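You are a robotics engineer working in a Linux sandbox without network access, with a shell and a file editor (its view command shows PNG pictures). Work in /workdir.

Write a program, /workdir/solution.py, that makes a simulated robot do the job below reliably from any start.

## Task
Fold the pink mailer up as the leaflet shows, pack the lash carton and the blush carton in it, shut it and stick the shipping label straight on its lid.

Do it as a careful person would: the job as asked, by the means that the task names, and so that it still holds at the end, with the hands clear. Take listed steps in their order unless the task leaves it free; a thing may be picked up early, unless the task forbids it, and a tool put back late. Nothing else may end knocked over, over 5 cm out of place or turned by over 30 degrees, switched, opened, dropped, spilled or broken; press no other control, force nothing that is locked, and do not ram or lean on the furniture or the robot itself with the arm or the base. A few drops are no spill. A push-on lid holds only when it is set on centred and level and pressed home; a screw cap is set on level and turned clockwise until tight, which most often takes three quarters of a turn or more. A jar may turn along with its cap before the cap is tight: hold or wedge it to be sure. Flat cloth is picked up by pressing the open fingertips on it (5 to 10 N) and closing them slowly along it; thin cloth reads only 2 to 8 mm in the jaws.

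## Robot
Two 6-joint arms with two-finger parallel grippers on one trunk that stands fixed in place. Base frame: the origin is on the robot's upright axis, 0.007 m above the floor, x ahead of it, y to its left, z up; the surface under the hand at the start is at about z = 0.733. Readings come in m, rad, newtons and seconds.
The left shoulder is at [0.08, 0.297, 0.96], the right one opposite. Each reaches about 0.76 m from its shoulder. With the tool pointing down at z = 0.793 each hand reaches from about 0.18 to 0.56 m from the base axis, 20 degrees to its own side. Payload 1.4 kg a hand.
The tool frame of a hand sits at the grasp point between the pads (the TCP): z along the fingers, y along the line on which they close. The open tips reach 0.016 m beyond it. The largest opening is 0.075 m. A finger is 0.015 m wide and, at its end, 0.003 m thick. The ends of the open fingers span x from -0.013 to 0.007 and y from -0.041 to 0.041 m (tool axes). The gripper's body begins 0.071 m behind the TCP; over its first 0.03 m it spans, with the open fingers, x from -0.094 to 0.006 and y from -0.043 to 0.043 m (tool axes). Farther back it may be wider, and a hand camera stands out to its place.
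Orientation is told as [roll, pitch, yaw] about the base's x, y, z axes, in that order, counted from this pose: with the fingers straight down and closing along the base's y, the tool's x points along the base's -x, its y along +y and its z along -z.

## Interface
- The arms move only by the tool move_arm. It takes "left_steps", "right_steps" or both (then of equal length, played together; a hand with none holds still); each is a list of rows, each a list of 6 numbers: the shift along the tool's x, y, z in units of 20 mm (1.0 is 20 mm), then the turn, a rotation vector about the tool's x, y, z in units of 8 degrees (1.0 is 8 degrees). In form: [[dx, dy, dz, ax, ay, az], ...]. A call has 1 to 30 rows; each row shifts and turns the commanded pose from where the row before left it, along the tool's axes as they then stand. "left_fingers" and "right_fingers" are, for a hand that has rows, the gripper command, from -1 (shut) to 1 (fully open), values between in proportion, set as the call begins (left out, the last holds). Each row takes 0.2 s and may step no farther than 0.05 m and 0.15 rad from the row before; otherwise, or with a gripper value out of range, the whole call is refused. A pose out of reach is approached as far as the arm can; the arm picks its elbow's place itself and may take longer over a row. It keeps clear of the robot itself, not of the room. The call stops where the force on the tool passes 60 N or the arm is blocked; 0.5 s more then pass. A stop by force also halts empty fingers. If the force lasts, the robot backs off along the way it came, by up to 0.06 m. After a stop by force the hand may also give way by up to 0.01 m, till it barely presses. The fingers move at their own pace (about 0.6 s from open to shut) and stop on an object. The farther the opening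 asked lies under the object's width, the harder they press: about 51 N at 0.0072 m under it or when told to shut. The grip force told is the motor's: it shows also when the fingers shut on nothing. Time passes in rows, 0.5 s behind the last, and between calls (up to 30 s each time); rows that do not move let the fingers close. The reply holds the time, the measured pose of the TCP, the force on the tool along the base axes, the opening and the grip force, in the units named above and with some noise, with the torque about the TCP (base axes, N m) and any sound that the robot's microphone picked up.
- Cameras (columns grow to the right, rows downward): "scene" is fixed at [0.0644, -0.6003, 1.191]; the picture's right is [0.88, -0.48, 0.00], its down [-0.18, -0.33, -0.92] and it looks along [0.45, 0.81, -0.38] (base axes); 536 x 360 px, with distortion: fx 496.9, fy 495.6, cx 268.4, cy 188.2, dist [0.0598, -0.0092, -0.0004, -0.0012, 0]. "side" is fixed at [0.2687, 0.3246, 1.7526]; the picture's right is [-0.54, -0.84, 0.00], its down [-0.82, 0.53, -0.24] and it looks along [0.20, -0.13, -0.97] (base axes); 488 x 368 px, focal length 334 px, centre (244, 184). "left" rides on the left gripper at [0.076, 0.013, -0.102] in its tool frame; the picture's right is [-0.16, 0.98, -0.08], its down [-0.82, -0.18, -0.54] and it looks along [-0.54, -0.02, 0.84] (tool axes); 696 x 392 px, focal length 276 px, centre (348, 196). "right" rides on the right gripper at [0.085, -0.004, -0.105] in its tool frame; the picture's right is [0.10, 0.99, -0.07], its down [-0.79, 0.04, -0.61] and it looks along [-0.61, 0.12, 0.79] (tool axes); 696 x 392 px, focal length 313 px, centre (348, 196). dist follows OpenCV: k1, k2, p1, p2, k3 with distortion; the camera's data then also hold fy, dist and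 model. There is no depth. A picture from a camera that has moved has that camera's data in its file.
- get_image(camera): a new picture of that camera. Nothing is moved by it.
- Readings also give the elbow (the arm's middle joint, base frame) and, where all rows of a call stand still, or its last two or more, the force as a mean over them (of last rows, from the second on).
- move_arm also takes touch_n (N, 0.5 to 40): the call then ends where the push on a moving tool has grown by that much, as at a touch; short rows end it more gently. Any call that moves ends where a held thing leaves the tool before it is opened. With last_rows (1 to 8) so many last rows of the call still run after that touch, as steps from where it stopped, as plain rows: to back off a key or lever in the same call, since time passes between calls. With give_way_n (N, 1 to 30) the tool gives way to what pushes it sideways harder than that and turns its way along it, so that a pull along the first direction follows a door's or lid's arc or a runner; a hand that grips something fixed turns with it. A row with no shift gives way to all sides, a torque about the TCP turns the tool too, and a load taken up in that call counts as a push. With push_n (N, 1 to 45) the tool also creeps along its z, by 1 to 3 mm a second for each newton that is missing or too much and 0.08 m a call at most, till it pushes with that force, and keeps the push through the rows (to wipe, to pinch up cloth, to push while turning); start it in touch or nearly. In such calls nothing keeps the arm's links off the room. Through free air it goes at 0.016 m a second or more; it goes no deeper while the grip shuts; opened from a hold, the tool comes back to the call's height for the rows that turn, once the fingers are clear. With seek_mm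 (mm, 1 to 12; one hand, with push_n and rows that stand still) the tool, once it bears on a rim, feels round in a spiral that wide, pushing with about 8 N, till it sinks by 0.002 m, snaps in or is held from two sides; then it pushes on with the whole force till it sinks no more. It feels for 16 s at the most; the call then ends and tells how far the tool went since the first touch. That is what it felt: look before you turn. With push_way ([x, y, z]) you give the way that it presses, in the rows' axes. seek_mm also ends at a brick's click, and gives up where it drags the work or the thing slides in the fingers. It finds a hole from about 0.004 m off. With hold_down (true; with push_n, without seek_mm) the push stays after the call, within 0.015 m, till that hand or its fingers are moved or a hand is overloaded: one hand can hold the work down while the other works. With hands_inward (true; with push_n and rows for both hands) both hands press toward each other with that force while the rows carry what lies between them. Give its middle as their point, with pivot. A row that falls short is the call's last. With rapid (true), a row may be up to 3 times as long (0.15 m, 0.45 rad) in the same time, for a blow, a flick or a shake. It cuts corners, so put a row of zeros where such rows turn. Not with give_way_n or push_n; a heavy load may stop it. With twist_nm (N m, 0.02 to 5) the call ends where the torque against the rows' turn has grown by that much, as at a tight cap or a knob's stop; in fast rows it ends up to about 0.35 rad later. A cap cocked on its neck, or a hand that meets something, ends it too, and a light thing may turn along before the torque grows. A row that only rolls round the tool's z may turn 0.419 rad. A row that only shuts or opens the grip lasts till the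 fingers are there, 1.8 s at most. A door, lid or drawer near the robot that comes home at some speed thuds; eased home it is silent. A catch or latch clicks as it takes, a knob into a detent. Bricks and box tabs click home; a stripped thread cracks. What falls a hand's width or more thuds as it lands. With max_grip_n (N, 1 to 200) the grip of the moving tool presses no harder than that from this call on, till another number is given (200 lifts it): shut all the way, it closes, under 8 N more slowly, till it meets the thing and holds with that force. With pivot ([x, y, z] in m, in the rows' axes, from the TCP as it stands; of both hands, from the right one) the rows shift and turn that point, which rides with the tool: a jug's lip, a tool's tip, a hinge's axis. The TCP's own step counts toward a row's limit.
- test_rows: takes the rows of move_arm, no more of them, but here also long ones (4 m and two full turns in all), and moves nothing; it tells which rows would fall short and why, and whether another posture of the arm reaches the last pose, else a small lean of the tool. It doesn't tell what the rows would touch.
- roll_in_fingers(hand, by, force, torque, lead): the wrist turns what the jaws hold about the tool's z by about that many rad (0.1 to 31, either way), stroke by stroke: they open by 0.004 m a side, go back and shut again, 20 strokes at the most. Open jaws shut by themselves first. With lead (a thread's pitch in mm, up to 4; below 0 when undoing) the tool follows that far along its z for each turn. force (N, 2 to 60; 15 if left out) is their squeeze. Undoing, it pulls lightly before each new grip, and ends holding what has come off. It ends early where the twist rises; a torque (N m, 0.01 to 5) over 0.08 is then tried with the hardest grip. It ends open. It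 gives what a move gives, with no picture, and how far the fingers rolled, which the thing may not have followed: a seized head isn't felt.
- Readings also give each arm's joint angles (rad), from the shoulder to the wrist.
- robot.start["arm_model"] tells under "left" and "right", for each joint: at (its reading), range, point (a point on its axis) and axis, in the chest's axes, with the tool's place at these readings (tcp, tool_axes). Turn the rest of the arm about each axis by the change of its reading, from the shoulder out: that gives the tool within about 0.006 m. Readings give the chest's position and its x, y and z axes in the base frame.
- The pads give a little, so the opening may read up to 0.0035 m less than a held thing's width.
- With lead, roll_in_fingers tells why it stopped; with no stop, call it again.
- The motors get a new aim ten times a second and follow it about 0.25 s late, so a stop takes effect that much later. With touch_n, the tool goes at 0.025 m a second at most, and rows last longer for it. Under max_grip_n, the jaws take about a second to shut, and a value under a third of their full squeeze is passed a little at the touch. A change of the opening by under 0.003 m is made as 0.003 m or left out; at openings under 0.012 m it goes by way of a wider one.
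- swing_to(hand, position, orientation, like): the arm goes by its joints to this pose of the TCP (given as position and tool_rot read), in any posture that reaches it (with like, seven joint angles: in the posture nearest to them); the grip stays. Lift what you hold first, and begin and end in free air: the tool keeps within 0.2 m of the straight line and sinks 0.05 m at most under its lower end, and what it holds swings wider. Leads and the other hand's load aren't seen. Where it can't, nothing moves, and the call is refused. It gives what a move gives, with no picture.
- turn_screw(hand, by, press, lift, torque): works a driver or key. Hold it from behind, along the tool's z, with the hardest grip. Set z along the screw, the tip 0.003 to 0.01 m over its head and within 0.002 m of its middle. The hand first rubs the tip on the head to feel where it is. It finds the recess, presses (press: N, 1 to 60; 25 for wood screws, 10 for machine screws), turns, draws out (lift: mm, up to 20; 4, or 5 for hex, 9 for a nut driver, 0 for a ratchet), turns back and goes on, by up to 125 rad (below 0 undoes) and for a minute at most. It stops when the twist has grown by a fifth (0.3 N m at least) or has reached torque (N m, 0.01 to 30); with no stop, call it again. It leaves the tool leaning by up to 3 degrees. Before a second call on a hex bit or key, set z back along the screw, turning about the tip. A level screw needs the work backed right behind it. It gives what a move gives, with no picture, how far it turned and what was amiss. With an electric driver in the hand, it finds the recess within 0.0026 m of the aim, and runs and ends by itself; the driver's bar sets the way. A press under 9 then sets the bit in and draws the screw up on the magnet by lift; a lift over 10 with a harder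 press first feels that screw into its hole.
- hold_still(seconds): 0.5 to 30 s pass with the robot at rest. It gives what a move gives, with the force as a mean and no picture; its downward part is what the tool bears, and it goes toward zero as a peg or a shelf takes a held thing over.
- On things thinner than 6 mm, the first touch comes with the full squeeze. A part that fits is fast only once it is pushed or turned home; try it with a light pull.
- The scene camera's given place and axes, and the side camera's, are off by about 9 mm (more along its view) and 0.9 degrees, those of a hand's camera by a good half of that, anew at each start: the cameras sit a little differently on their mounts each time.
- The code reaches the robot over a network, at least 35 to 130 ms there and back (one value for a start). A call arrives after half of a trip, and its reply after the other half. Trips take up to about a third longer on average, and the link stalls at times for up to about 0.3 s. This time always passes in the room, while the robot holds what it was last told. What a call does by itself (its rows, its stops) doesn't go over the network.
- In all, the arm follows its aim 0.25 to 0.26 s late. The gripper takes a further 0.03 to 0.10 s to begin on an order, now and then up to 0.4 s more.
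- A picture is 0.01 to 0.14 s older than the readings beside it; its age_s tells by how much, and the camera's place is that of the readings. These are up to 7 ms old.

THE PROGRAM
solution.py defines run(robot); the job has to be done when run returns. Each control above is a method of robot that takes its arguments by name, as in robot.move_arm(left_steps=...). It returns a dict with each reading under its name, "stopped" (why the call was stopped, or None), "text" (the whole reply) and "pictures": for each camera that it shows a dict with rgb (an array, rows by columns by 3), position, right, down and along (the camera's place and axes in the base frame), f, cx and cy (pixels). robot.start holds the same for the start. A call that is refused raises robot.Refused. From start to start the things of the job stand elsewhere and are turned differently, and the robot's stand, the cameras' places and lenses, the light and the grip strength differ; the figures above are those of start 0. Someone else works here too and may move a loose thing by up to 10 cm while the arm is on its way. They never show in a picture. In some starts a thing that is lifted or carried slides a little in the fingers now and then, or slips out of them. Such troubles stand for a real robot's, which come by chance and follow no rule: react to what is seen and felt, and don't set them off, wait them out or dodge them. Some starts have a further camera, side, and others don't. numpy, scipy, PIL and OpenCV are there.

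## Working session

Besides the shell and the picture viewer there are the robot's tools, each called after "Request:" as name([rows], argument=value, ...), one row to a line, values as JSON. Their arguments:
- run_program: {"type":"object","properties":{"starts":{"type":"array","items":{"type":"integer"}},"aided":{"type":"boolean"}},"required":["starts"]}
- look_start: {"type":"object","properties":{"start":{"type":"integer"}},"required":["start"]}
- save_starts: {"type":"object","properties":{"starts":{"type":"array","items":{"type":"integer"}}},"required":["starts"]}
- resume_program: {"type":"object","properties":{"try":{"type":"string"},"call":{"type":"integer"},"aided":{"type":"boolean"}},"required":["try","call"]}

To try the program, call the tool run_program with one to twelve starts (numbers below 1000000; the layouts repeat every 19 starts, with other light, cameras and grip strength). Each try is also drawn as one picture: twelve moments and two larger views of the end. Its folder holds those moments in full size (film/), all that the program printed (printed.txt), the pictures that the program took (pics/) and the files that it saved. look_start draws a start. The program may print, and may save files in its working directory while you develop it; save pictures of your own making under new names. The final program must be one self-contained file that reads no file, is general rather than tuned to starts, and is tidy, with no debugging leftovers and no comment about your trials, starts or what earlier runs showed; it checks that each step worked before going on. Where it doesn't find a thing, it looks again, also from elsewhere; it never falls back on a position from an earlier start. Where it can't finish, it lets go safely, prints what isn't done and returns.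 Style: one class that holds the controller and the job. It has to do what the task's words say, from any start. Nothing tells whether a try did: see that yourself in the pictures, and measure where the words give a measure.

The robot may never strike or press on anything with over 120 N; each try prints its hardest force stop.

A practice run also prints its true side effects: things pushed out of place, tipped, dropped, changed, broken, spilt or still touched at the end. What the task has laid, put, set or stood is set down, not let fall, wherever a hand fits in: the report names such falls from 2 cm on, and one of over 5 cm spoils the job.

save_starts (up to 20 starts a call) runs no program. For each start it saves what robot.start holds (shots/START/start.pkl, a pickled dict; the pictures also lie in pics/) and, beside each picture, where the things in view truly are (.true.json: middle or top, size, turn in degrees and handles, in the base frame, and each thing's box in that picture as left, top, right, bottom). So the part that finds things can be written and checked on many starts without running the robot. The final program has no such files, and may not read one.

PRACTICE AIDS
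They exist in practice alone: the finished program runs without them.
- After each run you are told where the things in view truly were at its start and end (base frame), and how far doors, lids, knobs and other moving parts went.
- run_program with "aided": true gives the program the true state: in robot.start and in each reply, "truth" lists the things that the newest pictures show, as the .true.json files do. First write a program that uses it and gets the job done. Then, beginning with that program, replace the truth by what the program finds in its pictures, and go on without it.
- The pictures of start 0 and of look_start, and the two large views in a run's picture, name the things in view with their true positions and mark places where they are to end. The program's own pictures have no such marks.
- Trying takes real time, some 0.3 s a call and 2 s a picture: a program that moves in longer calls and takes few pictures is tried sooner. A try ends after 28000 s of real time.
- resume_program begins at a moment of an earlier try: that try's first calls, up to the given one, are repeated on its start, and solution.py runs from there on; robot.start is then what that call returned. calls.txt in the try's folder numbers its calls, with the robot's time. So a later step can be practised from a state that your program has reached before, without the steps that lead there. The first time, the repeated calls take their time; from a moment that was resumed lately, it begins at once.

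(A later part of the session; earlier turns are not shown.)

```bash
cd /workdir && cat src/c_calib.py dev/devlib.py; cat build.sh m.sh last.sh
```

```text
    # ---------------------------------------------------------------- finding the blank, calibrating on it

    def top_view(self, view, image, height, scale=5):
        """An image laid out on a level plane: rows run along base x from 0, columns along y from -800."""
        x, y = np.mgrid[0:1000:scale, -800:800:scale]
        pixels, depth = project(view, np.stack([x, y, np.full(x.shape, height)], -1))
        return sample(image, pixels), in_view(view, pixels, depth)

    def spot_blank(self, view):
        """The pose at which the flat blank's shape best fits a view, and the contrast of that fit."""
        pink, seen = self.top_view(view, log_pink(view["rgb"]), self.table)
        seen &= self.top_view(view, view["rgb"].max(2), self.table)[0] > 90
        if not seen.any():
            return np.eye(4), 0.0
        pink = (np.clip(pink - np.percentile(pink[seen], 30), 0, 0.4) - 0.17) * seen
        best = (-np.inf, None, None)
        for yaw in np.arange(0, 360, 4) * DEG:
            inside = np.zeros((141, 141), np.uint8)
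            corners = OUTLINE @ turn(2, yaw)[:2, :2].T / 5 + 70
            cv2.fillPoly(inside, [np.int32(corners[:, ::-1] * 16)], 1, shift=4)
            shape = 1.5 * inside - 0.5 * cv2.dilate(inside, np.ones((9, 9), np.uint8))
            score = cv2.filter2D(np.float32(pink), -1, np.float32(shape), borderType=cv2.BORDER_CONSTANT)
            if score.max() > best[0]:
                best = (score.max(), np.unravel_index(score.argmax(), score.shape), yaw)
        score, (row, col), yaw = best
        return level_pose(5 * row, 5 * col - 800, self.table, yaw), score / inside.sum()

    def trace_blank(self, view, blank, reaches=(30, 18, 10, 6, 4, 3)):
        """Follows the flat blank's outline in a view.

        Gives the camera's pose in the blank's frame, with a matrix that weighs small changes of it, or None.
        """
        points, ways = along_edges(np.c_[OUTLINE, np.full(len(OUTLINE), CARD)], 4)
        start, shift = invert(blank) @ view["eye"], np.zeros(6)
        scale = np.array([1, 1, 1, 0.004, 0.004, 0.004])
        pink, lit = log_pink(view["rgb"]), view["rgb"].max(2) > 80
        for reach in reaches:
            eye = start @ nudge(shift * scale)
            pixels, depth = project(view, points, eye)
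            normals = unit(project(view, points + ways, eye)[0] - pixels)[:, ::-1] * [-1, 1]
            offset, height = strongest_step(pink, lit, pixels, normals, reach)
            found = in_view(view, pixels, depth) & (height > 0.12)
            if found.sum() < 90:
                return None
            targets, across = (pixels + offset[:, None] * normals)[found], normals[found]

            def misfit(x):
                moved = project(view, points[found], start @ nudge(x * scale))[0]
                return np.r_[((moved - targets) * across).sum(1) / max(0.5, reach / 6), x / 30]

            fit = least_squares(misfit, shift, loss="cauchy", max_nfev=15)
            shift = fit.x
            if reach == 6:
                bench = np.median(sample(view["rgb"], (targets + 5 * across)[None])[0], 0)
                pink = cv2.GaussianBlur(np.float32(view["rgb"] @ ([1, -2, 1] / bench)), (0, 0), 0.7)
        if (np.abs(fit.fun) < 1.5).sum() < max(90, 0.65 * found.sum()):
            return None
        spread = np.linalg.inv(fit.jac.T @ fit.jac) * 9 + np.eye(6) * 0.5
        return start @ nudge(shift * scale), np.linalg.cholesky(np.linalg.inv(spread)).T / scale

    def finger_ends(self, hand, views):
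        """The open fingers' ends: their places in the tool's frame and their pixels in the hand's camera."""
        light = np.max([view["rgb"].mean(2) for view in views], 0).astype(np.float32)
        ends, pixels = [], []
        for side in (-1, 1):
            end = np.array([6.3, side * (self.opening(hand) / 2 + 1.4), 15.5])
            guess, root = project(views[0], [end, end - [6, 0, 20]], self.mount[hand])[0]
            ahead = unit(guess - root)
            u, v = np.mgrid[-45:30:0.25, -35:35:0.25]
            patch = guess + u[..., None] * ahead + v[..., None] * ahead[::-1] * [-1, 1]
            values = sample(light, patch)
            labels, count = ndimage.label(values < (np.percentile(values, 1) + np.median(values)) / 2)
            if count:
                finger = labels == 1 + np.argmax(np.bincount(labels.ravel())[1:])
                far = u[finger].max()
                ends.append(end)
                pixels.append(guess + far * ahead + v[finger & (u > far - 2)].mean() * ahead[::-1] * [-1, 1])
        return np.array(ends), np.array(pixels)

    def solve_arms(self, sights, fingers):
        """Fits both arms' errors, the hand cameras' mounts and the blank's pose to the traced views."""
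        prior = np.r_[np.array([0.6, 0.8, 0.8, 2, 1, 3, 0.2, 0.5, 0.5]) * DEG, 2, 2, 2, 4, 4, 4, [0.5 * DEG] * 3]
        usual = np.r_[np.zeros(6), np.array([0.1, 0.7, 0.7]) * DEG, np.zeros(9)]
        start = self.box

        def unpack(x):
            arms = {hand: usual + prior * part for hand, part in zip(SIDE, x[4:].reshape(2, -1))}
            return start @ level_pose(*x[:3], x[3] / 200), arms

        def misfit(x):
            blank, arms = unpack(x)
            out = [x[4:]]
            for hand, values in arms.items():
                mount = self.mount[hand] @ nudge(values[12:])
                for view, (eye, weights) in sights[hand]:
                    gap = invert(blank @ eye) @ true_tool(hand, view["joints"], values[:12]) @ mount
                    out.append(weights @ np.r_[gap[:3, 3], to_rotvec(gap[:3, :3])])
                ends, pixels = fingers[hand]
                out.append((project(view, ends, mount)[0] - pixels).ravel() / 0.5)
            return np.concatenate(out)

        fit = least_squares(misfit, np.zeros(40), max_nfev=6)
        fit = least_squares(misfit, fit.x, loss="soft_l1", f_scale=2, max_nfev=8)
        self.box, arms = unpack(fit.x)
        self.table = self.box[2, 3]
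        for hand, values in arms.items():
            self.errors[hand], self.mount[hand] = values[:12], self.mount[hand] @ nudge(values[12:])
            joints = arm_joints(hand, self.aim[hand])[0] - self.trim[hand]
            self.goal[hand] = (true_tool(hand, joints, self.errors[hand]) @ pose(TIP), np.zeros(3))
        return fit

    def hover(self, hand, x, y, height, roll=0, pitch=0, yaw=0, middle=0.0):
        """A path point over the table, given for the left hand and mirrored about y = middle for the right."""
        side = SIDE[hand]
        return spot(BASE, (x, middle + side * y, self.table + height), hand_rot(side * roll, pitch, side * yaw))

    def calibrate(self):
        """Looks at the flat blank from several poses of each hand and calibrates arms and cameras on it."""
        blank, contrast = self.spot_blank(self.look("scene"))
        middle = np.clip(blank[1, 3], -100, 130) if contrast > 0.1 else 0.0
        views, sights = {hand: [] for hand in SIDE}, {hand: [] for hand in SIDE}
        for sideways in (middle, middle - 80 * np.sign(middle + 0.1)):
            for place in SURVEY:
                self.move(fingers={hand: 75 for hand in SIDE}, speed=220,
                          **{hand: [self.hover(hand, *place, middle=sideways)] for hand in SIDE})
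                for hand in SIDE:
                    view = self.look(hand)
                    views[hand].append(view)
                    blank, contrast = self.spot_blank(view)
                    traced = self.trace_blank(view, blank) if contrast > 0.07 else None
                    if traced:
                        sights[hand].append((view, traced))
            guesses = np.array([view["eye"] @ invert(eye) for hand in SIDE for view, (eye, _) in sights[hand]])
            if len(guesses):
                ends = guesses[:, :3] @ [0, 250, 0, 1]
                typical = guesses[np.linalg.norm(ends[:, None] - ends, axis=2).sum(1).argmin()]
                self.box = level_pose(*typical[:3, 3], yaw_of(typical))
                for hand in SIDE:
                    sights[hand] = [(view, traced) for view, traced in sights[hand] if np.linalg.norm(
                        (self.box @ traced[0] - view["eye"])[:3, 3]) < 60]
            if min(map(len, sights.values())) >= 5:
                break
        else:
            raise RuntimeError("the flat mailer was not found")
        self.fit = self.solve_arms(sights, {hand: self.finger_ends(hand, views[hand]) for hand in SIDE})
        self.sights = [len(s) for s in sights.values()]


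# ======================= development only =======================
import pickle, time, os, sys, traceback
np.set_printoptions(precision=1,suppress=True,linewidth=220)
_f=None; _p=print
def dprint(*a,**k):
    global _f
    if not os.path.basename(os.getcwd())[:3].isdigit(): return _p(*a,**k)
    if _f is None: _f=open('out.txt','w')
    _p(*a,**k,file=_f,flush=True)
class Rec:
    def __init__(s,robot):
        s.rep=None; s.opt={}; s.r=robot; s.start=robot.start; s.Refused=robot.Refused; s.log=[('start',{},robot.start,None)]; s.job=None; s.n=0; s.T={}; s.upd(robot.start)
    def upd(s,r):
        s.fresh={t['name']:t for t in r.get('truth') or []}; s.T.update(s.fresh)
    def __getattr__(s,name):
        def f(**k):
            r=getattr(s.r,name)(**k); s.n+=1; s.upd(r); q=dict(r); q['n']=s.n
            if q.get('pictures') and not s.rep: q['pictures']={c:{**p,'rgb':cv2.imencode('.png',p['rgb'])[1]} for c,p in q['pictures'].items()}
            s.log.append((name,k,q,pickle.dumps({a:getattr(s.job,a,None) for a in('aim','goal','box','angles')}) if s.job else None))
            e=[l for l in r['text'].split('\n') if l and not l.startswith(('left_','right_','chest','time','taken')) and 'joints allow' not in l]
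            if e and name!='test_rows': dprint('   !',s.n,r.get('time'),e)
            return r
        return f
    def save(s): pickle.dump(s.log,open('log.pkl','wb'))
TRUE_NAME={k:'pink mailer '+{'front':'front wall','back':'back wall','tuck':'tuck flap'}.get(k,k).replace('outer','outer wall').replace('inner','inner wall').replace('top','wall top').replace('wing','lid wing') for k in PANELS if k!='floor'}
def true_angles(T): return {k:T[n]['now'] for k,n in TRUE_NAME.items() if n in T}
def snap(j,*a,**k):
    if j.robot.rep: j.robot.rep.snap(*a,**k)
def short(n): return ''.join(w[0] for w in n.split()[2:])
def true_box(T):
    m=T['pink mailer']; y=m['yaw']*DEG
    for n in('outer wall',):
        a,b=T.get('pink mailer right '+n),T.get('pink mailer left '+n)
        if a and b and 'pivot' in a: d=np.array(a['pivot'])-b['pivot']; y=np.arctan2(d[1],d[0])
    return level_pose(*(np.array(m['centre'])*1e3-[0,0,1.35]),y)
def status(j,tag='',*hands):
    R=j.robot; s=f'[{R.n} {j.reading["time"]}] {tag}'
    for h in hands: s+=f' {h[0]}{carry(invert(j.box),j.tip(h)[:3,3]).round()} F{(j.box[:3,:3].T@j.force(h)).round()} w{j.opening(h):.1f}'
    if 'pink mailer' in R.fresh and j.box is not None:
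        d=invert(j.box)@getattr(j,'gauge',BASE)@true_box(R.fresh); s+=f' box{d[:3,3].round()} {yaw_of(d)/DEG:.0f}'+(f' tilt{R.fresh["pink mailer"]["tilt"]}' if R.fresh["pink mailer"]["tilt"] else '')
    s+=' '+' '.join(f"{short(n)}={t['now']:.0f}" for n,t in sorted(R.fresh.items()) if 'now' in t and abs(t['now'])>2.5)
    if R.rep: s+=' | '+' '.join(f'{k}:{f:.0f}'.replace(' ','_') for k,f in R.rep.touch.items() if f>.3); R.rep.touch={}
    dprint(s.replace('.  ',' ').replace('. ',' ').replace('.]',']').replace('  ',' '))
def keep(j,tag):
    d={k:v for k,v in j.__dict__.items() if k not in('robot',)}; d['reading']={k:v for k,v in d['reading'].items() if k!='pictures'}
    if j.robot.rep: return j.robot.opt.get('nokeep') or pickle.dump((j.robot.rep.state(),d),open(f'/workdir/st/{tag}.pkl','wb'))
    pickle.dump((j.robot.n,tag,d),open(f'state_{j.robot.n}_{tag}.pkl','wb')); dprint('== state',j.robot.n,tag)
def make_job(robot):
    """fresh job, or the kept state that matches a resumed moment"""
    import glob
    R=Rec(robot)
    if robot.start.get('time',1)==0: j=MailerJob(R); R.job=j; return j,None
    st=robot.start; late=st['text'].startswith('taken')
    if late: st=robot.hold_still(seconds=.5)
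    for f in sorted(glob.glob('/workdir/runs/*/state_*.pkl'),reverse=True):
        n,tag,d=pickle.load(open(f,'rb')); r=d['reading']
        if abs(r['time']-st['time'])<.25+3*late and all(np.abs(np.array(r[k])-st[k]).max()<.003 for k in('left_position','right_position')):
            j=MailerJob.__new__(MailerJob); j.__dict__.update(d); j.robot=R; j.reading=st; R.job=j; R.n=n; dprint('resumed',f); return j,tag
    raise Exception('no state '+str({k:v for k,v in st.items() if k in ('time','left_position','right_position')}))
def rpy(r,p,y): return Rotation.from_euler('xyz',[r,p,y],degrees=True).as_matrix()@DOWN
def run(robot):
    j,tag=make_job(robot)
    try: experiment(j,tag)
    except Exception: dprint(' <'.join(f'{f.name}:{f.lineno}' for f in traceback.extract_tb(sys.exc_info()[2])[:0:-1]),repr(sys.exc_info()[1])[:150])
    finally: j.robot.save()
def replay(run):
    """job (from the run's or its parent's kept state) and its views"""
    import glob
    L=pickle.load(open(run+'/log.pkl','rb')); fs=sorted(glob.glob(run+'/state_*.pkl'),key=lambda f:int(f.split('state_')[1].split('_')[0]))
    first=open(run+'/out.txt').readline()
    if first.startswith('resumed'): fs=[first.split()[1]]
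    j=MailerJob.__new__(MailerJob); j.__dict__.update(pickle.load(open(fs[0],'rb'))[2]); V=[]; T={}
    for name,k,r,st in L:
        if 'left_position' in r: j.reading=r
        if st: j.__dict__.update(pickle.loads(st))
        fresh={t['name']:t for t in r.get('truth') or []}; T={**T,**fresh}
        if name=='get_image':
            c=k['camera']; v=dict(r['pictures'][c],name=c,n=r['n'],T=T,fresh=fresh,reading=j.reading,box=j.box,angles=getattr(j,'angles',None)); v['rgb']=cv2.imdecode(v['rgb'],1)
            if c in SIDE: v.update(joints=j.read_joints(c),eye=j.tool(c)@j.mount[c])
            else: v['eye']=j.fixed_eye[c]
            V.append(v)
    return j,V,L
def dirn(lean,az): return np.array([np.sin(lean*DEG)*np.cos(az*DEG),np.sin(lean*DEG)*np.sin(az*DEG),-np.cos(lean*DEG)])
#!/bin/bash
# build.sh exp.py : dev build ; build.sh : final
cd /workdir
if [ -n "$1" ]; then cat src/[a-y]_*.py dev/devlib.py $@ > solution.py; cat src/[a-y]_*.py dev/devlib.py > lib.py; else cat src/*.py > solution.py; fi
python3 -m py_compile solution.py
#!/bin/bash
cd /workdir; ./build.sh dev/e10.py dev/chain.py && python3 rep.py "$@" | sed 's/[LR].tip>floor:[12].//; s/box. *-*0 -*0 -*0. -*0//' | cut -c1-230
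#!/bin/bash
cd /workdir; n=$(ls runs | tail -1 | cut -d_ -f1); for d in runs/${n}_*; do echo "## $d"; cat $d/out.txt; done; date
```

```bash
cd /workdir && cat rep.py; cat runs/054_start9/out.txt | tail -42; tail -14 runs/054_start9/calls.txt | cut -c1-200; ls runs/054_start9
```

```text
"""my own rough physics model of arms + blank.  python3 rep.py [state-to-load] [key=value ...]"""
import sys,pickle,numpy as np,mujoco,cv2,importlib.util,traceback,json,glob,time,os
from scipy.spatial import ConvexHull
sp=importlib.util.spec_from_file_location('S',os.environ.get('SOL','/workdir/solution.py')); S=importlib.util.module_from_spec(sp); sp.loader.exec_module(S)
D=S.DEG; v=lambda a:' '.join('%.6g'%x for x in np.ravel(a))
def prism(c,z0,z1): c=np.array(c,float); return np.r_[np.c_[c,np.full(len(c),z0)],np.c_[c,np.full(len(c),z1)]]
def box(x0,x1,y0,y1,z0,z1): return prism([(x0,y0),(x1,y0),(x1,y1),(x0,y1)],z0,z1)
def rod(a,b,r,r2=None):
    a,b=np.array(a,float),np.array(b,float); R=S.aimed(b-a,(.3,.5,.8)); t=np.arange(8)*np.pi/4; c=np.c_[np.cos(t),np.sin(t)]@R[:,:2].T
    return np.r_[a+r*c,b+(r2 or r)*c]
SEC=[(16,-6,2),(-1,-14,5),(-21,-34,10.5),(-38,-58,18),(-56,-60,26)]
def finger(s): return [np.array([(x,s*y,z) for z,xb,t in SEC[i:i+2] for x in(xb,6.5) for y in(1,t)]) for i in range(4)]+[box(-95,-58,s*.5,s*12,-56,-42),np.array([(x,s*y,z) for z,xb,t in((15.5,-5.5,1.6),(-21,-20,7)) for x in(xb,6) for y in(0,t)])]
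ARM={6:[('slider',box(-94,6,-43,43,-80,-57)),('wrist',rod((-44,0,-80),(-44,0,-195),31)),('cam',box(76,108,-16,16,-131,-99)),('stalk',rod((-14,0,-108),(78,0,-113),6))],
     3:[('j5',rod((25,0,-74),(95,0,-74),33)),('j4',rod((0,-35,0),(0,35,0),31))],2:[('fore',rod((0,0,40),(225,0,60),42,33))],1:[('upper',rod((0,0,0),(0,0,264),35))]}
def parts(name):
    c=S.PANELS[name][3]
    if name=='floor':
        P=[box(-89,89,-56.5,56.5,0,2.7)]
        for s in(-1,1): P+=[box(s*94,s*98.2,-56.5,56.5,0,2.7)]
        return P
    P=[prism(c,0,2.7)]
    if 'inner' in name: s=np.sign(c[0][0]); P+=[box(s*229,s*231.5,y*19,y*39,0,2.7) for y in(-1,1)]
    return P
def layout(n):
    T={}
    for f in glob.glob(f'/workdir/shots/{n}/pics/*.true.json'):
        d=json.load(open(f))
        for t in (d if isinstance(d,list) else d['things']): T[t['name']]=t
    l=T['shipping label']; y=(l['yaw']+90)*D
    T['label feeder']=dict(centre=np.array(l['centre'])+[.04*np.cos(y),.04*np.sin(y),-.0375],size=[.12,.118,.075],yaw=l['yaw'])
    return T
def draw(polys,eye,at,size=(520,400),f=700):
    """polys: (vertices, colour, simplices)"""
    R=S.aimed(np.array(at,float)-eye,np.cross(np.array(at,float)-eye,(1e-3,0,1))); W,H=size; im=np.full((H,W,3),225,np.uint8); Z=np.zeros((H,W),np.float32); I=np.zeros((H,W),np.int16)
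    for k,(V,col) in enumerate(polys):
        L=(V-eye)@R; hull=ConvexHull(L)
        if L[:,2].min()<20: continue
        P=L[:,:2]/L[:,2:]*f+[W/2,H/2]
        for tri,e in zip(hull.simplices,hull.equations):
            if e[3]<=1e-6: continue
            p=P[tri]; x0,y0=np.maximum(p.min(0).astype(int)-1,0); x1,y1=np.minimum(p.max(0).astype(int)+2,[W,H])
            if x1<=x0 or y1<=y0: continue
            m=np.zeros((y1-y0,x1-x0),np.uint8); cv2.fillConvexPoly(m,np.int32((p-[x0,y0])*16),1,shift=4)
            yy,xx=np.ogrid[y0:y1,x0:x1]; z=np.minimum(-(e[0]*(xx-W/2)/f+e[1]*(yy-H/2)/f+e[2])/e[3],1/L[tri,2].min()); m=(m>0)&(z>Z[y0:y1,x0:x1])
            Z[y0:y1,x0:x1][m]=z[m]; I[y0:y1,x0:x1][m]=k+1; im[y0:y1,x0:x1][m]=np.array(col)*(.65+.35*(e[:3]@[-.4,-.6,-.69]))
    e=(I!=np.roll(I,1,0))|(I!=np.roll(I,1,1)); im[e]=im[e]*.55
    return im
def colour(n): return (200,130,90) if n.startswith('L.') else (90,170,110) if n.startswith('R.') else (120,120,120) if 'feeder' in n else (40,140,250) if 'carton' in n else (120,200,250) if 'ear' in n or 'wing' in n else (190,160,250)
VIEWS=dict(f=(0,-650,420),l=(-700,-60,260),r=(700,-60,260),b=(60,750,300),t=(0,-30,850),bl=(-450,450,450),fl=(-420,-480,400),F=(0,-750,60),L=(-750,0,60),R=(750,0,60),B=(0,750,60))
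def views(polys,B,which,zoom=1,at=(0,20,60)): return np.hstack([draw(polys,S.carry(B,VIEWS[w]),S.carry(B,at),(440,360),750*zoom) for w in which.split()])
class Rep:
    class Refused(Exception): pass
    def __init__(s,n=9,mu=.9,muf=.5,jf=1.5,mut=.32,muc=.45,crease=1.,seed=0,err=0.,x=None,y=None,yaw=None,**k):
        T=s.T=layout(int(n)); m=T['pink mailer']; s.z=z=m['foot_top_z'][0]; meshes=[]; s.verts=[]; s.rng=np.random.default_rng(int(seed))
        if x is not None: m['centre']=[x/1e3,y/1e3,0]; m['yaw']=yaw
        if k.get('clear'):
            for i,nm in enumerate(('lash carton','blush carton','label feeder')): T[nm]['centre']=[1.2,i*.3,T[nm]['centre'][2]]
        def g(name,V,cls,extra=''):
            meshes.append(f'<mesh name="m{len(meshes)}" vertex="{v(np.array(V)/1e3)}"/>'); s.verts.append((f'{name}#{len(meshes)}',np.array(V,float)))
            if name[1]=='.': extra='contype="2" conaffinity="5"' if name[0]=='L' else 'contype="4" conaffinity="3"'
            return f'<geom name="{name}#{len(meshes)}" type="mesh" mesh="m{len(meshes)-1}" class="{cls}" {extra}/>'
        def panel(name,origin):
            par,way,cr,c=S.PANELS[name]; h=np.array([way[0]*cr,way[1]*cr,1.35]) if par else np.zeros(3)
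            head=f'<body name="{name}" pos="{v((h-origin)/1e3)}"><joint name="{name}" axis="{way[1]} {-way[0]} 0" range="-0.6 2.443" damping="0.004" armature="2e-5" frictionloss="0.004" solreflimit="0.004 1"/>' if par else f'<body name="floor" pos="{v(m["centre"][:2])} {z}" euler="0 0 {m["yaw"]*D}"><freejoint/>'
            return head+''.join(g(name,P-h,'card') for P in parts(name))+''.join(panel(k,h) for k in S.PANELS if S.PANELS[k][0]==name)+'</body>'
        W=panel('floor',0); act=''; eq=''
        for h,sg in S.SIDE.items():
            H=h[0].upper()+'.'; p=np.array([60,300*sg,960.])
            for i in range(6):
                W+=f'<body pos="{v(p/1e3)}" gravcomp="1"><inertial pos="{v(S.LINKS[i]/2e3)}" mass="{[.2,1.4,1,.45,.4,.7][i]}" diaginertia=".001 .001 .001"/><joint name="{h}{i}" axis="{v(np.eye(3)[S.AXES[i]])}" armature="{[.03,.002][i>2]}" damping="{[6,6,5,1.5,.7,.5][i]}" frictionloss="{jf*[.35,.35,.35,.08,.04,.04][i]}"/>'+''.join(g(H+a,V,'arm') for a,V in ARM.get(i,[])); p=S.LINKS[i]
                act+=f'<position joint="{h}{i}" kp="{S.STIFFNESS[i]/1e3/(1+S.GIVE[i])}"/>'
            W+=f'<body name="{h}" pos="{v(p/1e3)}" xyaxes="-1 0 0 0 1 0">'+''.join(g(H+a,V,'arm') for a,V in ARM[6])
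            for q in(-1,1):
                W+=f'<body name="{h}f{q}" gravcomp="1"><inertial pos="0 0 -.03" mass=".07" diaginertia="3e-5 3e-5 3e-5"/><joint name="{h}f{q}" type="slide" axis="0 {q} 0" range="0 .0375" damping="300" armature="1" solreflimit="0.004 1"/>'+''.join(g(H+['tip','fing','fin','fin','fin','pad'][i],V,['arm','pad'][i==5]) for i,V in enumerate(finger(q)))+'</body>'
                act+=f'<position joint="{h}f{q}" kp="14000" forcerange="-51 51"/>'
            eq+=f'<equality><joint joint1="{h}f1" joint2="{h}f-1" solref="0.004 1"/></equality><contact><exclude body1="{h}f1" body2="{h}f-1"/></contact>'
            W+='</body>'*7
        for nm in('lash carton','blush carton','label feeder'):
            t=T[nm]; a=np.array(t['size'])*500
            W+=f'<body name="{nm}" pos="{v(t["centre"])}" euler="0 0 {t["yaw"]*D}">'+('<freejoint/>' if 'carton' in nm else '')+g(nm,box(-a[0],a[0],-a[1],a[1],-a[2],a[2]),'card','density="400"')+'</body>'
        X=f'''<mujoco><compiler angle="radian"/><option timestep="0.002" integrator="implicitfast" cone="elliptic" impratio="10" iterations="60" tolerance="1e-9"><flag multiccd="enable"/></option><default><geom solref="0.004 1" solimp="0.98 0.998 0.0005"/>
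        <default class="card"><geom density="170" friction="{muc}"/></default><default class="arm"><geom mass="0" friction="{muf}" priority="2"/></default><default class="pad"><geom mass="0" friction="{mu}" priority="2"/></default></default>
        <asset>{"".join(meshes)}</asset><worldbody><geom name="table#" type="plane" size="2 2 1" pos="0 0 {z}" friction="{mut}" priority="1"/>{W}</worldbody><actuator>{act}</actuator>{eq}</mujoco>'''
        s.m=m=mujoco.MjModel.from_xml_string(X); s.d=d=mujoco.MjData(m); s.names=[k for k in S.PANELS if k!='floor']
        s.j=np.array([m.joint(k).id for k in s.names]); s.q=m.jnt_qposadr[s.j]; s.peak=np.full(len(s.j),13*D); s.relax=np.zeros(len(s.j)); s.rest=np.zeros(len(s.j))
        s.My=crease*np.array([{'front':190,'back':190,'lid':174,'tuck':164,'ear':58,'outer':114,'top':107,'inner':107,'wing':100}[k.split()[-1]] for k in s.names])*.00172
        s.aim={h:S.pose((300,200*sg,z*1e3+200),S.DOWN) for h,sg in S.SIDE.items()}; s.grip={h:75. for h in S.SIDE}; s.cmd={}
        s.qa={h:m.joint(h+'0').qposadr[0] for h in S.SIDE}; s.touch={}; s.film=[]
        for i,h in enumerate(S.SIDE):
            s.cmd[h]=S.arm_joints(h,s.aim[h])[0]; d.qpos[s.qa[h]:][:8]=d.ctrl[8*i:8*i+8]=np.r_[s.cmd[h],.0375,.0375]
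        s.gn=[m.geom(i).name.split('#')[0] for i in range(m.ngeom)]; s.play(.2); s.start=s.reply(); s.start['time']=0
        s.start['pictures']=pickle.load(open(f'/workdir/shots/{int(n)}/start.pkl','rb'))['pictures']
    KEYS=('peak','relax','rest','aim','grip','cmd')
    def state(s): return pickle.dumps((s.d.qpos,s.d.ctrl,s.d.time,s.m.actuator_forcerange,[getattr(s,k) for k in s.KEYS]))
    def load(s,b):
        s.d.qpos[:],s.d.ctrl[:],s.d.time,s.m.actuator_forcerange[:],r=pickle.loads(b); s.__dict__.update(zip(s.KEYS,r)); s.play(.02)
    def play(s,t,to=None):
        m,d=s.m,s.d; n=int(round(t/.02)); a=dict(s.cmd); f=np.zeros(6)
        for k in range(n):
            for i,h in enumerate(S.SIDE):
                if to and h in to: s.cmd[h]=a[h]+(to[h]-a[h])*(k+1)/n
                d.ctrl[8*i:8*i+6]+=(s.cmd[h]-d.ctrl[8*i:8*i+6])*.2; d.ctrl[8*i+6:8*i+8]+=np.clip((s.grip[h] if s.grip[h]>.01 else -5)/2e3-d.ctrl[8*i+6],-.00125,.00125)
            q=d.qpos[s.q]; s.peak=np.maximum(s.peak,q); s.relax+=(q>s.peak-.1)*(q>1)*(1-s.relax)*.02/4
            s.rest=(s.peak-13*D)*(.5+.09*s.relax); m.dof_frictionloss[m.jnt_dofadr[s.j]]=.085*s.My; m.dof_solimp[m.jnt_dofadr[s.j],:2]=.999; m.dof_solref[m.jnt_dofadr[s.j],0]=.004; m.qpos_spring[s.q]=s.rest; m.jnt_stiffness[s.j]=s.My*(.92-.25*(1-np.exp(-(s.peak-13*D)/.5)))/(s.peak-(s.peak-13*D)*.5)
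            mujoco.mj_step(m,d,10)
            if k%5==4:
                for i in range(d.ncon):
                    a1,b1=sorted(s.gn[x] for x in d.contact.geom[i])
                    if a1[1]=='.': mujoco.mj_contactForce(m,d,i,f); key=a1+'>'+b1; s.touch[key]=max(s.touch.get(key,0),f[0])
    def frame(s,name): b=s.d.body(name); return S.pose(b.xpos*1e3,b.xmat.reshape(3,3))
    def reply(s,text=''):
        d=s.d; r=dict(stopped=None,text=text,time=round(d.time,1),pictures={})
        for i,h in enumerate(S.SIDE):
            q=d.qpos[s.qa[h]:][:8].copy(); q[:6]+=(d.ctrl[8*i:8*i+6]-q[:6])*S.GIVE/(1+S.GIVE); F=S.arm_frames(h,q[:6]); r[h+'_position']=F[6][:3,3]/1e3; r[h+'_tool_rot']=S.Rotation.from_matrix(F[6][:3,:3]@S.DOWN).as_euler('xyz')
            J=np.c_[S.joint_torques(F,F[6][:3,3],np.eye(3))/1e3,[f[:3,a] for f,a in zip(F,S.AXES)]]; w=-np.linalg.lstsq(J,d.actuator_force[8*i:8*i+6],rcond=1e-2)[0]
            r[h+'_wrist_force']=w[:3]; r[h+'_torque']=w[3:]; r[h+'_gripper_width']=max(0,q[6]+q[7]); r[h+'_finger_force']=-d.actuator_force[8*i+6]
        def thing(n,F,p=(0,0,0)): return dict(name=n,centre=S.carry(F,p)/1e3,yaw=S.yaw_of(F)/D,tilt=round(np.arccos(min(1,F[2,2]))/D),size=s.T[n]['size'])
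        r['truth']=[thing('pink mailer',s.frame('floor'),(0,0,1.35))]+[thing(n,s.frame(n)) for n in('lash carton','blush carton','label feeder')]+[s.T['shipping label']]+[dict(name=S.TRUE_NAME[k],now=a/D) for k,a in zip(s.names,d.qpos[s.q])]
        return r
    def move_arm(s,max_grip_n=None,**k):
        hs=[h for h in S.SIDE if h+'_steps' in k]
        for h in hs:
            if h+'_fingers' in k: s.grip[h]=(k[h+'_fingers']+1)*37.5
            if max_grip_n: i=8*(h=='right')+6; s.m.actuator_forcerange[i:i+2,0]=-min(25,max_grip_n); s.m.dof_damping[s.m.jnt_dofadr[s.m.actuator_trnid[i:i+2,0]]]=min(300,20*max_grip_n)
        for rows in zip(*[k[h+'_steps'] for h in hs]):
            for h,row in zip(hs,rows): s.aim[h]=s.aim[h]@S.nudge(np.array(row)*([20]*3+[8*D]*3))
            to={h:S.arm_joints(h,s.aim[h])[0] for h in hs}
            for h in hs:
                if S.body_gap(S.arm_frames(h,to[h]))<0: s.touch[h+' GUARD']=99
            g=S.ball_gap(*[S.arm_balls(S.arm_frames(h,to.get(h,s.cmd[h]))) for h in S.SIDE])
            if g<12: s.touch['GHOST']=max(s.touch.get('GHOST',0),12-g)
            s.play(.2,to)
        s.play(.5); return s.reply()
    def hold_still(s,seconds): s.play(seconds); return s.reply()
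    def get_image(s,camera): return dict(text="",truth=s.reply()["truth"],pictures={camera:s.start['pictures'][camera]})
    def snap(s,which='bl',zoom=1,at=(0,20,60),tag=''):
        P=[(S.carry(s.frame(int(s.m.geom(n).bodyid[0])),V),colour(n)) for n,V in s.verts if 'upper' not in n]; F=s.frame('floor')
        for w in which.split():
            im=views(P,S.level_pose(*F[:3,3],S.yaw_of(F)),w,zoom,at); cv2.putText(im,f'{s.d.time:.0f}s {w} {tag}',(4,16),0,.5,(0,0,0)); s.film.append(im)
def sheet(F,name,cols=3):
    F=F+[F[0]*0]*(-len(F)%cols if len(F)>cols else 0); cv2.imwrite(name,np.vstack([np.hstack(F[i:i+cols]) for i in range(0,len(F),cols)]))
def trial(tag=None,**o):
    rep=Rep(**o); R=S.Rec(rep); j=S.MailerJob(R); R.job=j; R.rep=rep; R.opt=o
    if tag: b,d=pickle.load(open(f'/workdir/st/{tag}.pkl','rb')); rep.load(b); j.__dict__.update(d); R.upd(rep.reply())
    else: j.box=S.true_box(R.T); j.table=j.box[2,3]; j.gauge=np.eye(4); tag='cal'
    if o.get('err'):
        for h in S.SIDE: j.errors[h][9:12]=rep.rng.normal(0,o['err'],3)
    try: S.experiment(j,tag)
    except Exception: print(' <'.join(f'{f.name}:{f.lineno}' for f in traceback.extract_tb(sys.exc_info()[2])[:0:-1]),repr(sys.exc_info()[1]))
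    return rep,j
if __name__=='__main__':
    o={a.split('=')[0]:float(a.split('=')[1]) for a in sys.argv[1:] if '=' in a}; t=time.time()
    rep,j=trial(*[a for a in sys.argv[1:] if '=' not in a],**o); print('took %.0f s'%(time.time()-t))
    if rep.film: sheet(rep.film,'/workdir/v/rep.png')
resumed /workdir/runs/052_start9/state_85_lears.pkl
[88 162.1] pinch l[-27 -61 41] F[1 0 1] w2.5 box[-0 2 1] -1 bw=64 fw=80 lbe=70 lfe=86
[91 166.7] seen box[-2 3 0] -1 bw=64 fw=80 lbe=70 lfe=86 llw=8
== state 91 carry
[93 174.4] at r[149 -72 25] F[ 7 -4 5] w0.0 box[ 0 -0 0] -0 bw=64 fw=80 lbe=70 lfe=86 rfe=3
[94 177.0] 90 r[ 91 -27 31] F[ 3 -3 -0] w0.0 box[ 0 -0 0] -0 bw=64 fw=85 lbe=70 lfe=86 rfe=100
[95 178.6] 140 r[ 67 -46 28] F[3 0 1] w0.0 box[ 0 -0 0] -0 bw=64 fw=72 lbe=70 lfe=86 rfe=155
[96 180.2] off r[130 -29 36] F[-3 4 -2] w0.0 box[ 0 -0 0] -0 bw=64 fw=72 lbe=70 lfe=86 rfe=80
[98 184.7] at r[133 92 21] F[-1 1 0] w0.0 box[ 0 -0 0] -0 bw=64 fw=72 lbe=70 lfe=86 rfe=80
[99 189.0] 90 r[93 25 41] F[ 3 -1 -0] w0.0 box[ 0 -0 0] -0 bw=74 fw=72 lbe=70 lfe=86 rbe=99 rfe=80
[100 190.8] 140 r[72 53 37] F[ 2 -2 1] w0.0 box[ 0 -0 0] -0 bw=58 fw=72 lbe=70 lfe=86 rbe=147 rfe=80
[101 194.2] off r[128 35 45] F[-2 3 -3] w0.0 box[ 0 -0 0] -0 bw=58 fw=72 lbe=70 lfe=86 rbe=76 rfe=80
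[103 195.8] seen box[ 0 -0 0] -0 bw=58 fw=72 lbe=70 lfe=86 rbe=76 rfe=80
== state 103 rears
[105 202.5] pinch l[ 31 -62 38] F[-0 -1 1] w2.2 box[-3 1 1] -1 bw=60 fw=80 lbe=70 lfe=86 rbe=76 rfe=80
[106 203.7] lifted l[ 22 -77 58] F[ 2 2 -1] w2.2 box[-9 -2 19] -1 tilt6 bw=60 fw=59 lbe=70 lfe=86 rbe=76 rfe=80
[107 205.1] under r[187 -14 76] F[ 1 -1 -2] w74.5 l[ 23 -77 59] F[ 1 1 -1] w2.2 box[-9 -2 19] -1 tilt6 bw=60 fw=59 lbe=70 lfe=86 rbe=76 rfe=80 row=3
[108 206.1] half r[196 -12 65] F[-0 -1 1] w34.4 l[ 20 -77 59] F[ 1 1 -0] w2.2 box[-13 -2 19] -0 tilt6 bw=60 fw=58 lbe=70 lfe=86 rbe=76 rfe=80 riw=3 row=4 rwt=3
[109 207.9] held r[192 -16 48] F[ 2 2 -1] w2.0 l[ 24 -60 40] F[-4 -5 0] w2.2 box[-12 1 5] -1 tilt3 bw=61 fw=88 lbe=70 lfe=86 rbe=76 rfe=80 riw=21 row=8 rwt=14
[112 214.5] ear l[-113 40 49] F[-2 -1 -0] w2.1 box[-11 4 3] -2 tilt2 bw=62 lbe=75 lfe=86 llw=8 rfe=80 riw=21 row=7 rwt=15
[113 216.3] ear down l[-103 31 41] F[-1 -1 14] w2.1 box[-11 2 0] -3 bw=75 fw=81 lbe=91 lfe=86 llw=8 riw=21 row=7 rwt=14
[114 219.1] raised r[126 -16 106] F[1 1 2] w2.1 box[-12 1 0] -4 lbe=92 lfe=86 llw=8 rbe=76 rfe=80 riw=25 row=40 rwt=34
[116 223.0] off r[209 -25 109] F[-3 0 -3] w23.9 box[-11 3 1] -3 bw=76 fw=80 lbe=92 lfe=86 llw=8 riw=10 rwt=15
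[117 223.0] seen box[-11 3 1] -3 bw=76 fw=80 lbe=92 lfe=86 llw=8 riw=10 rwt=15
== state 117 rstart
[118 224.2] at r[207 -12 46] F[ 1 -2 1] w0.0 box[0 0 1] 0 bw=76 fw=80 lbe=92 lfe=86 llw=8 riw=10 row=15 rwt=15
[119 226.2] up r[ 95 -15 107] F[ 8 -4 1] w0.0 box[-2 -2 1] -1 lbe=93 lfe=86 llw=8 rbe=85 rfe=86 riw=16 row=76 rwt=26
[120 227.3] open r[114 -14 102] F[-3 2 2] w64.0 box[-3 -3 0] -2 lbe=93 lfe=86 llw=8 rbe=87 rfe=87 riw=16 row=81 rwt=25
[121 228.3] 55 r[ 86 -15 89] F[ 2 -2 2] w63.8 box[-3 -3 0] -2 lbe=93 lfe=86 llw=8 rbe=91 rfe=90 riw=23 row=90 rwt=35
[122 229.5] 105 r[ 82 -14 59] F[-1 -0 4] w58.0 box[-3 -3 0] -2 bw=76 lbe=93 lfe=86 llw=8 rbe=91 rfe=89 riw=50 row=87 rwt=63
[123 230.8] 46 r[ 73 -13 36] F[ 7 -4 3] w46.1 box[-2 -3 1] -2 fw=78 lbe=93 lfe=86 llw=8 rbe=89 rfe=89 riw=84 row=88 rwt=56
[124 232.7] soft r[ 81 -17 13] F[-4 1 1] w25.1 box[-1 -3 0] -2 fw=79 lbe=93 lfe=86 llw=8 rbe=89 rfe=89 riw=109 row=89 rwt=56
[125 234.2] hard r[ 89 -17 12] F[-0 -1 2] w8.5 box[-1 -3 0] -2 fw=80 lbe=92 lfe=86 llw=8 rbe=90 rfe=90 riw=122 row=90 rwt=57
[126 236.0] off r[ 95 -17 92] F[-1 0 -1] w39.6 box[-1 -3 0] -2 lbe=92 lfe=86 llw=8 rbe=81 rfe=80 riw=66 row=50 rwt=33
[127 236.0] seen box[-1 -3 0] -2 lbe=92 lfe=86 llw=8 rbe=81 rfe=80 riw=65 row=50 rwt=33
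== state 127 rside
117 219.1 s move_arm
118 221.4 s move_arm
119 223.0 s move_arm
120 223.1 s get_image
121 224.2 s move_arm
122 226.2 s move_arm
123 227.3 s move_arm
124 228.3 s move_arm
125 229.5 s move_arm
126 230.8 s move_arm
127 232.7 s move_arm
128 234.2 s move_arm
129 236.0 s move_arm
130 236.0 s get_image
calls.txt
film
film.png
log.pkl
out.txt
pics
printed.txt
solution.py
state_103_rears.pkl
state_117_rstart.pkl
state_127_rside.pkl
state_91_carry.pkl
```

```bash
cd /workdir && python3 - <<'E'
s=open('src/e_fold.py').read()
a=s.index("        self.move(fingers={hand: 0}, squeeze=10, speed=30")
s=s[:a]+'''        self.move(fingers={hand: 0}, squeeze=14, speed=30, **{hand: [astride(44, 30, 3), astride(44, 10, 2)]}); status(self, "soft", hand); snap(self, "f")
        for press in (10, 20, 30, 40):
            self.move(**{hand: [astride(25, 10, press)] * 2}); status(self, press, hand); snap(self, "f")
        self.look(hand); self.look(OTHER[hand]); self.look("scene")
        self.move(fingers={hand: 0}, squeeze=200, **{hand: [astride(15, 10, 7)] * 2}); status(self, "hard", hand); snap(self, "f")
        self.move(fingers={hand: 40}, **{hand: [astride(28, 10)] * 2 + [astride(100, 10)]}); status(self, "off", hand)
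'''
open('src/e_fold.py','w').write(s)
E
./build.sh dev/e10.py dev/chain.py
```

```text
(no output)
```

Request:
resume_program(try="054_start9", call=120, aided=true)

```text
start 9: the program ran to its end; ended at 243 s after 18 calls; force stops 0; side effects: order box left back ear is still touched; order box right inner is still touched; picture: runs/055_start9/film.png
truly, at the start (base frame, m): pink mailer middle [0.439, 0.037, 0.74], turned -90.0 degrees; lash carton middle [0.579, 0.375, 0.748], turned 176.0 degrees; pink mailer inside top [0.443, 0.037, 0.742], turned -90.0 degrees; blush carton middle [0.628, 0.262, 0.748], turned -131.0 degrees; shipping label middle [0.562, -0.211, 0.814], turned -124.0 degrees; pink mailer right front ear middle [0.353, -0.083, 0.74], turned to -0.0 degrees (shut 90.0, open 0.0); pink mailer right outer wall middle [0.44, -0.093, 0.74], turned to -0.0 degrees (shut 90.0, open 0.0); pink mailer right wall top middle [0.44, -0.128, 0.74], turned to 0.0 degrees (shut 90.0, open 0.0); pink mailer right inner wall middle [0.44, -0.162, 0.74], turned to 0.0 degrees (shut 90.0, open 0.0); pink mailer front wall middle [0.352, 0.037, 0.74], turned to 0.0 degrees (shut 90.0, open 0.0); pink mailer right back ear middle [0.526, -0.083, 0.74], turned to 0.0 degrees (shut 90.0, open 0.0); pink mailer back wall middle [0.528, 0.037, 0.74], turned to -0.0 degrees (shut 90.0, open 0.0); pink mailer left front ear middle [0.353, 0.157, 0.74], turned to -0.0 degrees (shut 90.0, open 0.0); label feeder middle [0.596, -0.234, 0.776], turned -124.0 degrees; pink mailer left outer wall middle [0.439, 0.167, 0.74], turned to -0.0 degrees (shut 90.0, open 0.0); pink mailer right lid wing middle [0.614, -0.073, 0.74], turned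 to 0.0 degrees (shut 90.0, open 0.0)
truly, at the end (base frame, m): pink mailer middle [0.439, 0.161, 0.741], turned -97.0 degrees; lash carton middle [0.579, 0.375, 0.748], turned 176.0 degrees; pink mailer inside top [0.443, 0.16, 0.742], turned -97.0 degrees; blush carton middle [0.628, 0.262, 0.748], turned -131.0 degrees; shipping label middle [0.562, -0.211, 0.814], turned -124.0 degrees; pink mailer left back ear middle [0.486, 0.25, 0.774], turned to 90.8 degrees (shut 90.0, open 0.0); pink mailer right inner wall middle [0.426, 0.056, 0.809], turned to 72.0 degrees (shut 90.0, open 0.0); pink mailer left front ear middle [0.413, 0.261, 0.774], turned to 86.2 degrees (shut 90.0, open 0.0); pink mailer left outer wall middle [0.454, 0.29, 0.741], turned to 0.3 degrees (shut 90.0, open 0.0); pink mailer right wall top middle [0.423, 0.027, 0.795], turned to 33.4 degrees (shut 90.0, open 0.0); pink mailer right front ear middle [0.39, 0.067, 0.774], turned to 80.2 degrees (shut 90.0, open 0.0); pink mailer right outer wall middle [0.425, 0.045, 0.766], turned to 54.7 degrees (shut 90.0, open 0.0); pink mailer left wall top middle [0.458, 0.325, 0.741], turned to 0.8 degrees (shut 90.0, open 0.0); pink mailer left lid wing middle [0.524, 0.261, 0.858], turned to 8.1 degrees (shut 90.0, open 0.0); pink mailer right lid wing middle [0.501, 0.042, 0.857], turned to 1.1 degrees (shut 90.0, open 0.0); pink mailer back wall middle [0.5, 0.154, 0.772], turned to 80.3 degrees (shut 90.0, open 0.0)
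truly, parts that move: pink mailer right front ear turns from 90 (shut) to 0 (open) degrees: -0 at the start, -0.9 to 155 on the way, 80.2 at the end; pink mailer right outer wall turns from 90 (shut) to 0 (open) degrees: -0 at the start, -0 to 90.4 on the way, 54.7 at the end; pink mailer right wall top turns from 90 (shut) to 0 (open) degrees: 0 at the start, -0.4 to 62.9 on the way, 33.4 at the end; pink mailer right inner wall turns from 90 (shut) to 0 (open) degrees: 0 at the start, 0 to 122.9 on the way, 72 at the end; pink mailer front wall turns from 90 (shut) to 0 (open) degrees: 0 at the start, 0 to 87.9 on the way, 79.5 at the end; pink mailer right back ear turns from 90 (shut) to 0 (open) degrees: 0 at the start, -1.4 to 146.8 on the way, 80.2 at the end; pink mailer back wall turns from 90 (shut) to 0 (open) degrees: -0 at the start, -0 to 80.3 on the way, 80.3 at the end; pink mailer left front ear turns from 90 (shut) to 0 (open) degrees: -0 at the start, -0 to 86.4 on the way, 86.2 at the end
```

```bash
cd /workdir && ./last.sh
```

```text
## runs/055_start9
resumed /workdir/runs/054_start9/state_117_rstart.pkl
[118 225.4] at r[207 -11 45] F[ 3 -2 3] w0.0 box[0 0 1] 0 bw=76 fw=80 lbe=92 lfe=86 llw=8 riw=10 row=15 rwt=15
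[119 227.2] up r[ 96 -14 107] F[ 7 -3 0] w0.0 box[-2 -2 1] -1 lbe=93 lfe=86 llw=8 rbe=85 rfe=86 riw=16 row=76 rwt=26
[120 228.4] open r[114 -14 101] F[-5 3 0] w64.0 box[-3 -3 0] -2 lbe=93 lfe=86 llw=8 rbe=87 rfe=87 riw=16 row=82 rwt=24
[121 229.4] 55 r[ 87 -16 88] F[ 4 -3 2] w63.8 box[-3 -3 0] -2 lbe=94 lfe=86 llw=8 rbe=92 rfe=91 riw=23 row=90 rwt=35
[122 230.6] 105 r[ 82 -14 60] F[-1 -0 3] w58.0 box[-3 -3 0] -2 bw=76 lbe=93 lfe=86 llw=8 rbe=95 rfe=92 riw=49 row=89 rwt=63
[123 231.8] 46 r[ 72 -14 37] F[-3 1 3] w46.1 box[-3 -3 1] -2 fw=78 lbe=93 lfe=86 llw=8 rbe=89 rfe=89 riw=83 row=88 rwt=56
[124 233.2] soft r[ 79 -13 35] F[-2 -1 -0] w30.9 box[-2 -3 0] -2 fw=78 lbe=93 lfe=86 llw=8 rbe=89 rfe=89 riw=100 row=89 rwt=51
[125 234.3] 10 r[ 79 -14 35] F[-2 -2 12] w25.2 box[-2 -3 0] -2 fw=78 lbe=93 lfe=86 llw=8 rbe=89 rfe=89 riw=108 row=89 rwt=49
[126 235.6] 20 r[ 77 -15 31] F[ 2 -0 20] w23.9 box[-2 -3 0] -2 fw=79 lbe=93 lfe=86 llw=8 rbe=89 rfe=89 riw=111 row=89 rwt=50
[127 237.3] 30 r[ 78 -17 10] F[ 0 -0 26] w24.1 box[-1 -3 0] -2 fw=79 lbe=93 lfe=86 llw=8 rbe=90 rfe=89 riw=113 row=90 rwt=52
[128 238.5] 40 r[ 78 -18 6] F[-0 -1 35] w24.1 box[-1 -3 0] -2 fw=79 lbe=93 lfe=86 llw=8 rbe=89 rfe=89 riw=112 row=90 rwt=52
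[132 241.1] hard r[ 86 -14 10] F[-5 3 6] w10.1 box[-1 -3 0] -2 bw=80 lbe=93 lfe=86 llw=8 rbe=90 rfe=90 riw=123 row=90 rwt=55
[133 242.9] off r[ 98 -15 90] F[ 4 -0 -2] w39.8 box[2 0 1] -0 lbe=91 lfe=86 llw=8 rbe=80 rfe=80 riw=72 row=55 rwt=33
[134 242.9] seen box[2 0 1] -0 lbe=91 lfe=86 llw=8 rbe=80 rfe=80 riw=72 row=55 rwt=33
== state 134 rside
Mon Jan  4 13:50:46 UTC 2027
```

```bash
cd /workdir && ls runs/055_start9/pics | tail -12; cat mont.py; python3 - <<'E'
import pickle
L=pickle.load(open('/workdir/runs/055_start9/log.pkl','rb'))
for name,k,r,st in L:
    if r.get('n') in (128,132):
        print(r['n'],r['right_finger_force'])
        for t in r['truth']:
            if 'right' in t['name'] or t['name']=='pink mailer': print({a:b for a,b in t.items() if a not in('box',)})
E
```

```text
157_side.json
157_side.png
171_right.json
171_right.png
172_left.json
172_left.png
173_scene.json
173_scene.png
176_side.json
176_side.png
import sys,cv2,numpy as np,glob
# usage: mont.py out cols width files...
def mont(out,cols,w,files,labels=None):
    ims=[]
    for i,f in enumerate(files):
        im=cv2.imread(f) if isinstance(f,str) else f
        s=w/im.shape[1]; im=cv2.resize(im,None,fx=s,fy=s,interpolation=cv2.INTER_AREA if s<1 else cv2.INTER_CUBIC)
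        im=im[:,:w].copy()
        t=labels[i] if labels else (f.split('/')[-1] if isinstance(f,str) else str(i))
        cv2.putText(im,t,(3,14),0,0.45,(0,0,0),3); cv2.putText(im,t,(3,14),0,0.45,(0,255,255),1); ims.append(im)
    rows=[]
    for i in range(0,len(ims),cols):
        r=ims[i:i+cols]; h=max(x.shape[0] for x in r); R=np.zeros((h,w*cols,3),np.uint8)
        for j,x in enumerate(r): R[:x.shape[0],j*w:j*w+x.shape[1]]=x
        rows.append(R)
    cv2.imwrite(out,np.vstack(rows))
if __name__=='__main__': mont(sys.argv[1],int(sys.argv[2]),int(sys.argv[3]),sys.argv[4:])
128 11.4
{'name': 'pink mailer', 'centre': [0.436, 0.164, 0.74], 'size': [0.196, 0.113, 0.003], 'yaw': -99.0, 'tilt': 0, 'foot_top_z': [0.739, 0.742]}
{'name': 'pink mailer right outer wall', 'centre': [0.421, 0.067, 0.772], 'moves': 'turns', 'axis': [-0.99, 0.15, 0.0], 'pivot': [0.421, 0.067, 0.74], 'now': 89.6, 'shut_open': [90.0, 0.0]}
{'name': 'pink mailer right inner wall', 'centre': [0.423, 0.08, 0.778], 'handles': [[0.424, 0.087, 0.755]], 'moves': 'turns', 'axis': [-0.99, 0.15, 0.0], 'pivot': [0.422, 0.072, 0.808], 'now': 112.4, 'shut_open': [90.0, 0.0]}
{'name': 'pink mailer right front ear', 'centre': [0.384, 0.076, 0.775], 'handles': [[0.404, 0.073, 0.774]], 'moves': 'turns', 'axis': [-0.18, 0.03, 0.98], 'pivot': [0.36, 0.08, 0.772], 'now': 89.4, 'shut_open': [90.0, 0.0]}
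{'name': 'pink mailer right wall top', 'centre': [0.421, 0.07, 0.806], 'moves': 'turns', 'axis': [-0.99, 0.15, 0.0], 'pivot': [0.421, 0.067, 0.803], 'now': 52.4, 'shut_open': [90.0, 0.0]}
{'name': 'pink mailer right back ear', 'centre': [0.459, 0.065, 0.775], 'handles': [[0.439, 0.068, 0.775]], 'moves': 'turns', 'axis': [-0.18, 0.03, -0.98], 'pivot': [0.483, 0.061, 0.772], 'now': 89.4, 'shut_open': [90.0, 0.0]}
132 40.8
{'name': 'pink mailer', 'centre': [0.436, 0.164, 0.74], 'size': [0.196, 0.113, 0.003], 'yaw': -98.0, 'tilt': 0, 'foot_top_z': [0.739, 0.742]}
{'name': 'pink mailer right outer wall', 'centre': [0.422, 0.067, 0.772], 'moves': 'turns', 'axis': [-0.99, 0.15, 0.0], 'pivot': [0.422, 0.067, 0.74], 'now': 90.4, 'shut_open': [90.0, 0.0]}
{'name': 'pink mailer right inner wall', 'centre': [0.423, 0.074, 0.776], 'handles': [[0.423, 0.074, 0.753]], 'moves': 'turns', 'axis': [-0.99, 0.15, 0.0], 'pivot': [0.423, 0.073, 0.807], 'now': 122.9, 'shut_open': [90.0, 0.0]}
{'name': 'pink mailer right front ear', 'centre': [0.386, 0.076, 0.775], 'handles': [[0.405, 0.073, 0.774]], 'moves': 'turns', 'axis': [-0.17, 0.02, 0.99], 'pivot': [0.361, 0.079, 0.772], 'now': 90.0, 'shut_open': [90.0, 0.0]}
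{'name': 'pink mailer right wall top', 'centre': [0.422, 0.07, 0.806], 'moves': 'turns', 'axis': [-0.99, 0.15, 0.0], 'pivot': [0.422, 0.067, 0.803], 'now': 55.1, 'shut_open': [90.0, 0.0]}
{'name': 'pink mailer right back ear', 'centre': [0.459, 0.065, 0.775], 'handles': [[0.439, 0.068, 0.774]], 'moves': 'turns', 'axis': [-0.17, 0.03, -0.99], 'pivot': [0.484, 0.061, 0.772], 'now': 90.0, 'shut_open': [90.0, 0.0]}
```

```bash
cd /workdir && python3 mont.py v/a.png 2 696 runs/055_start9/pics/171_right.png runs/055_start9/pics/172_left.png runs/055_start9/pics/173_scene.png
```

```text
(no output)
```

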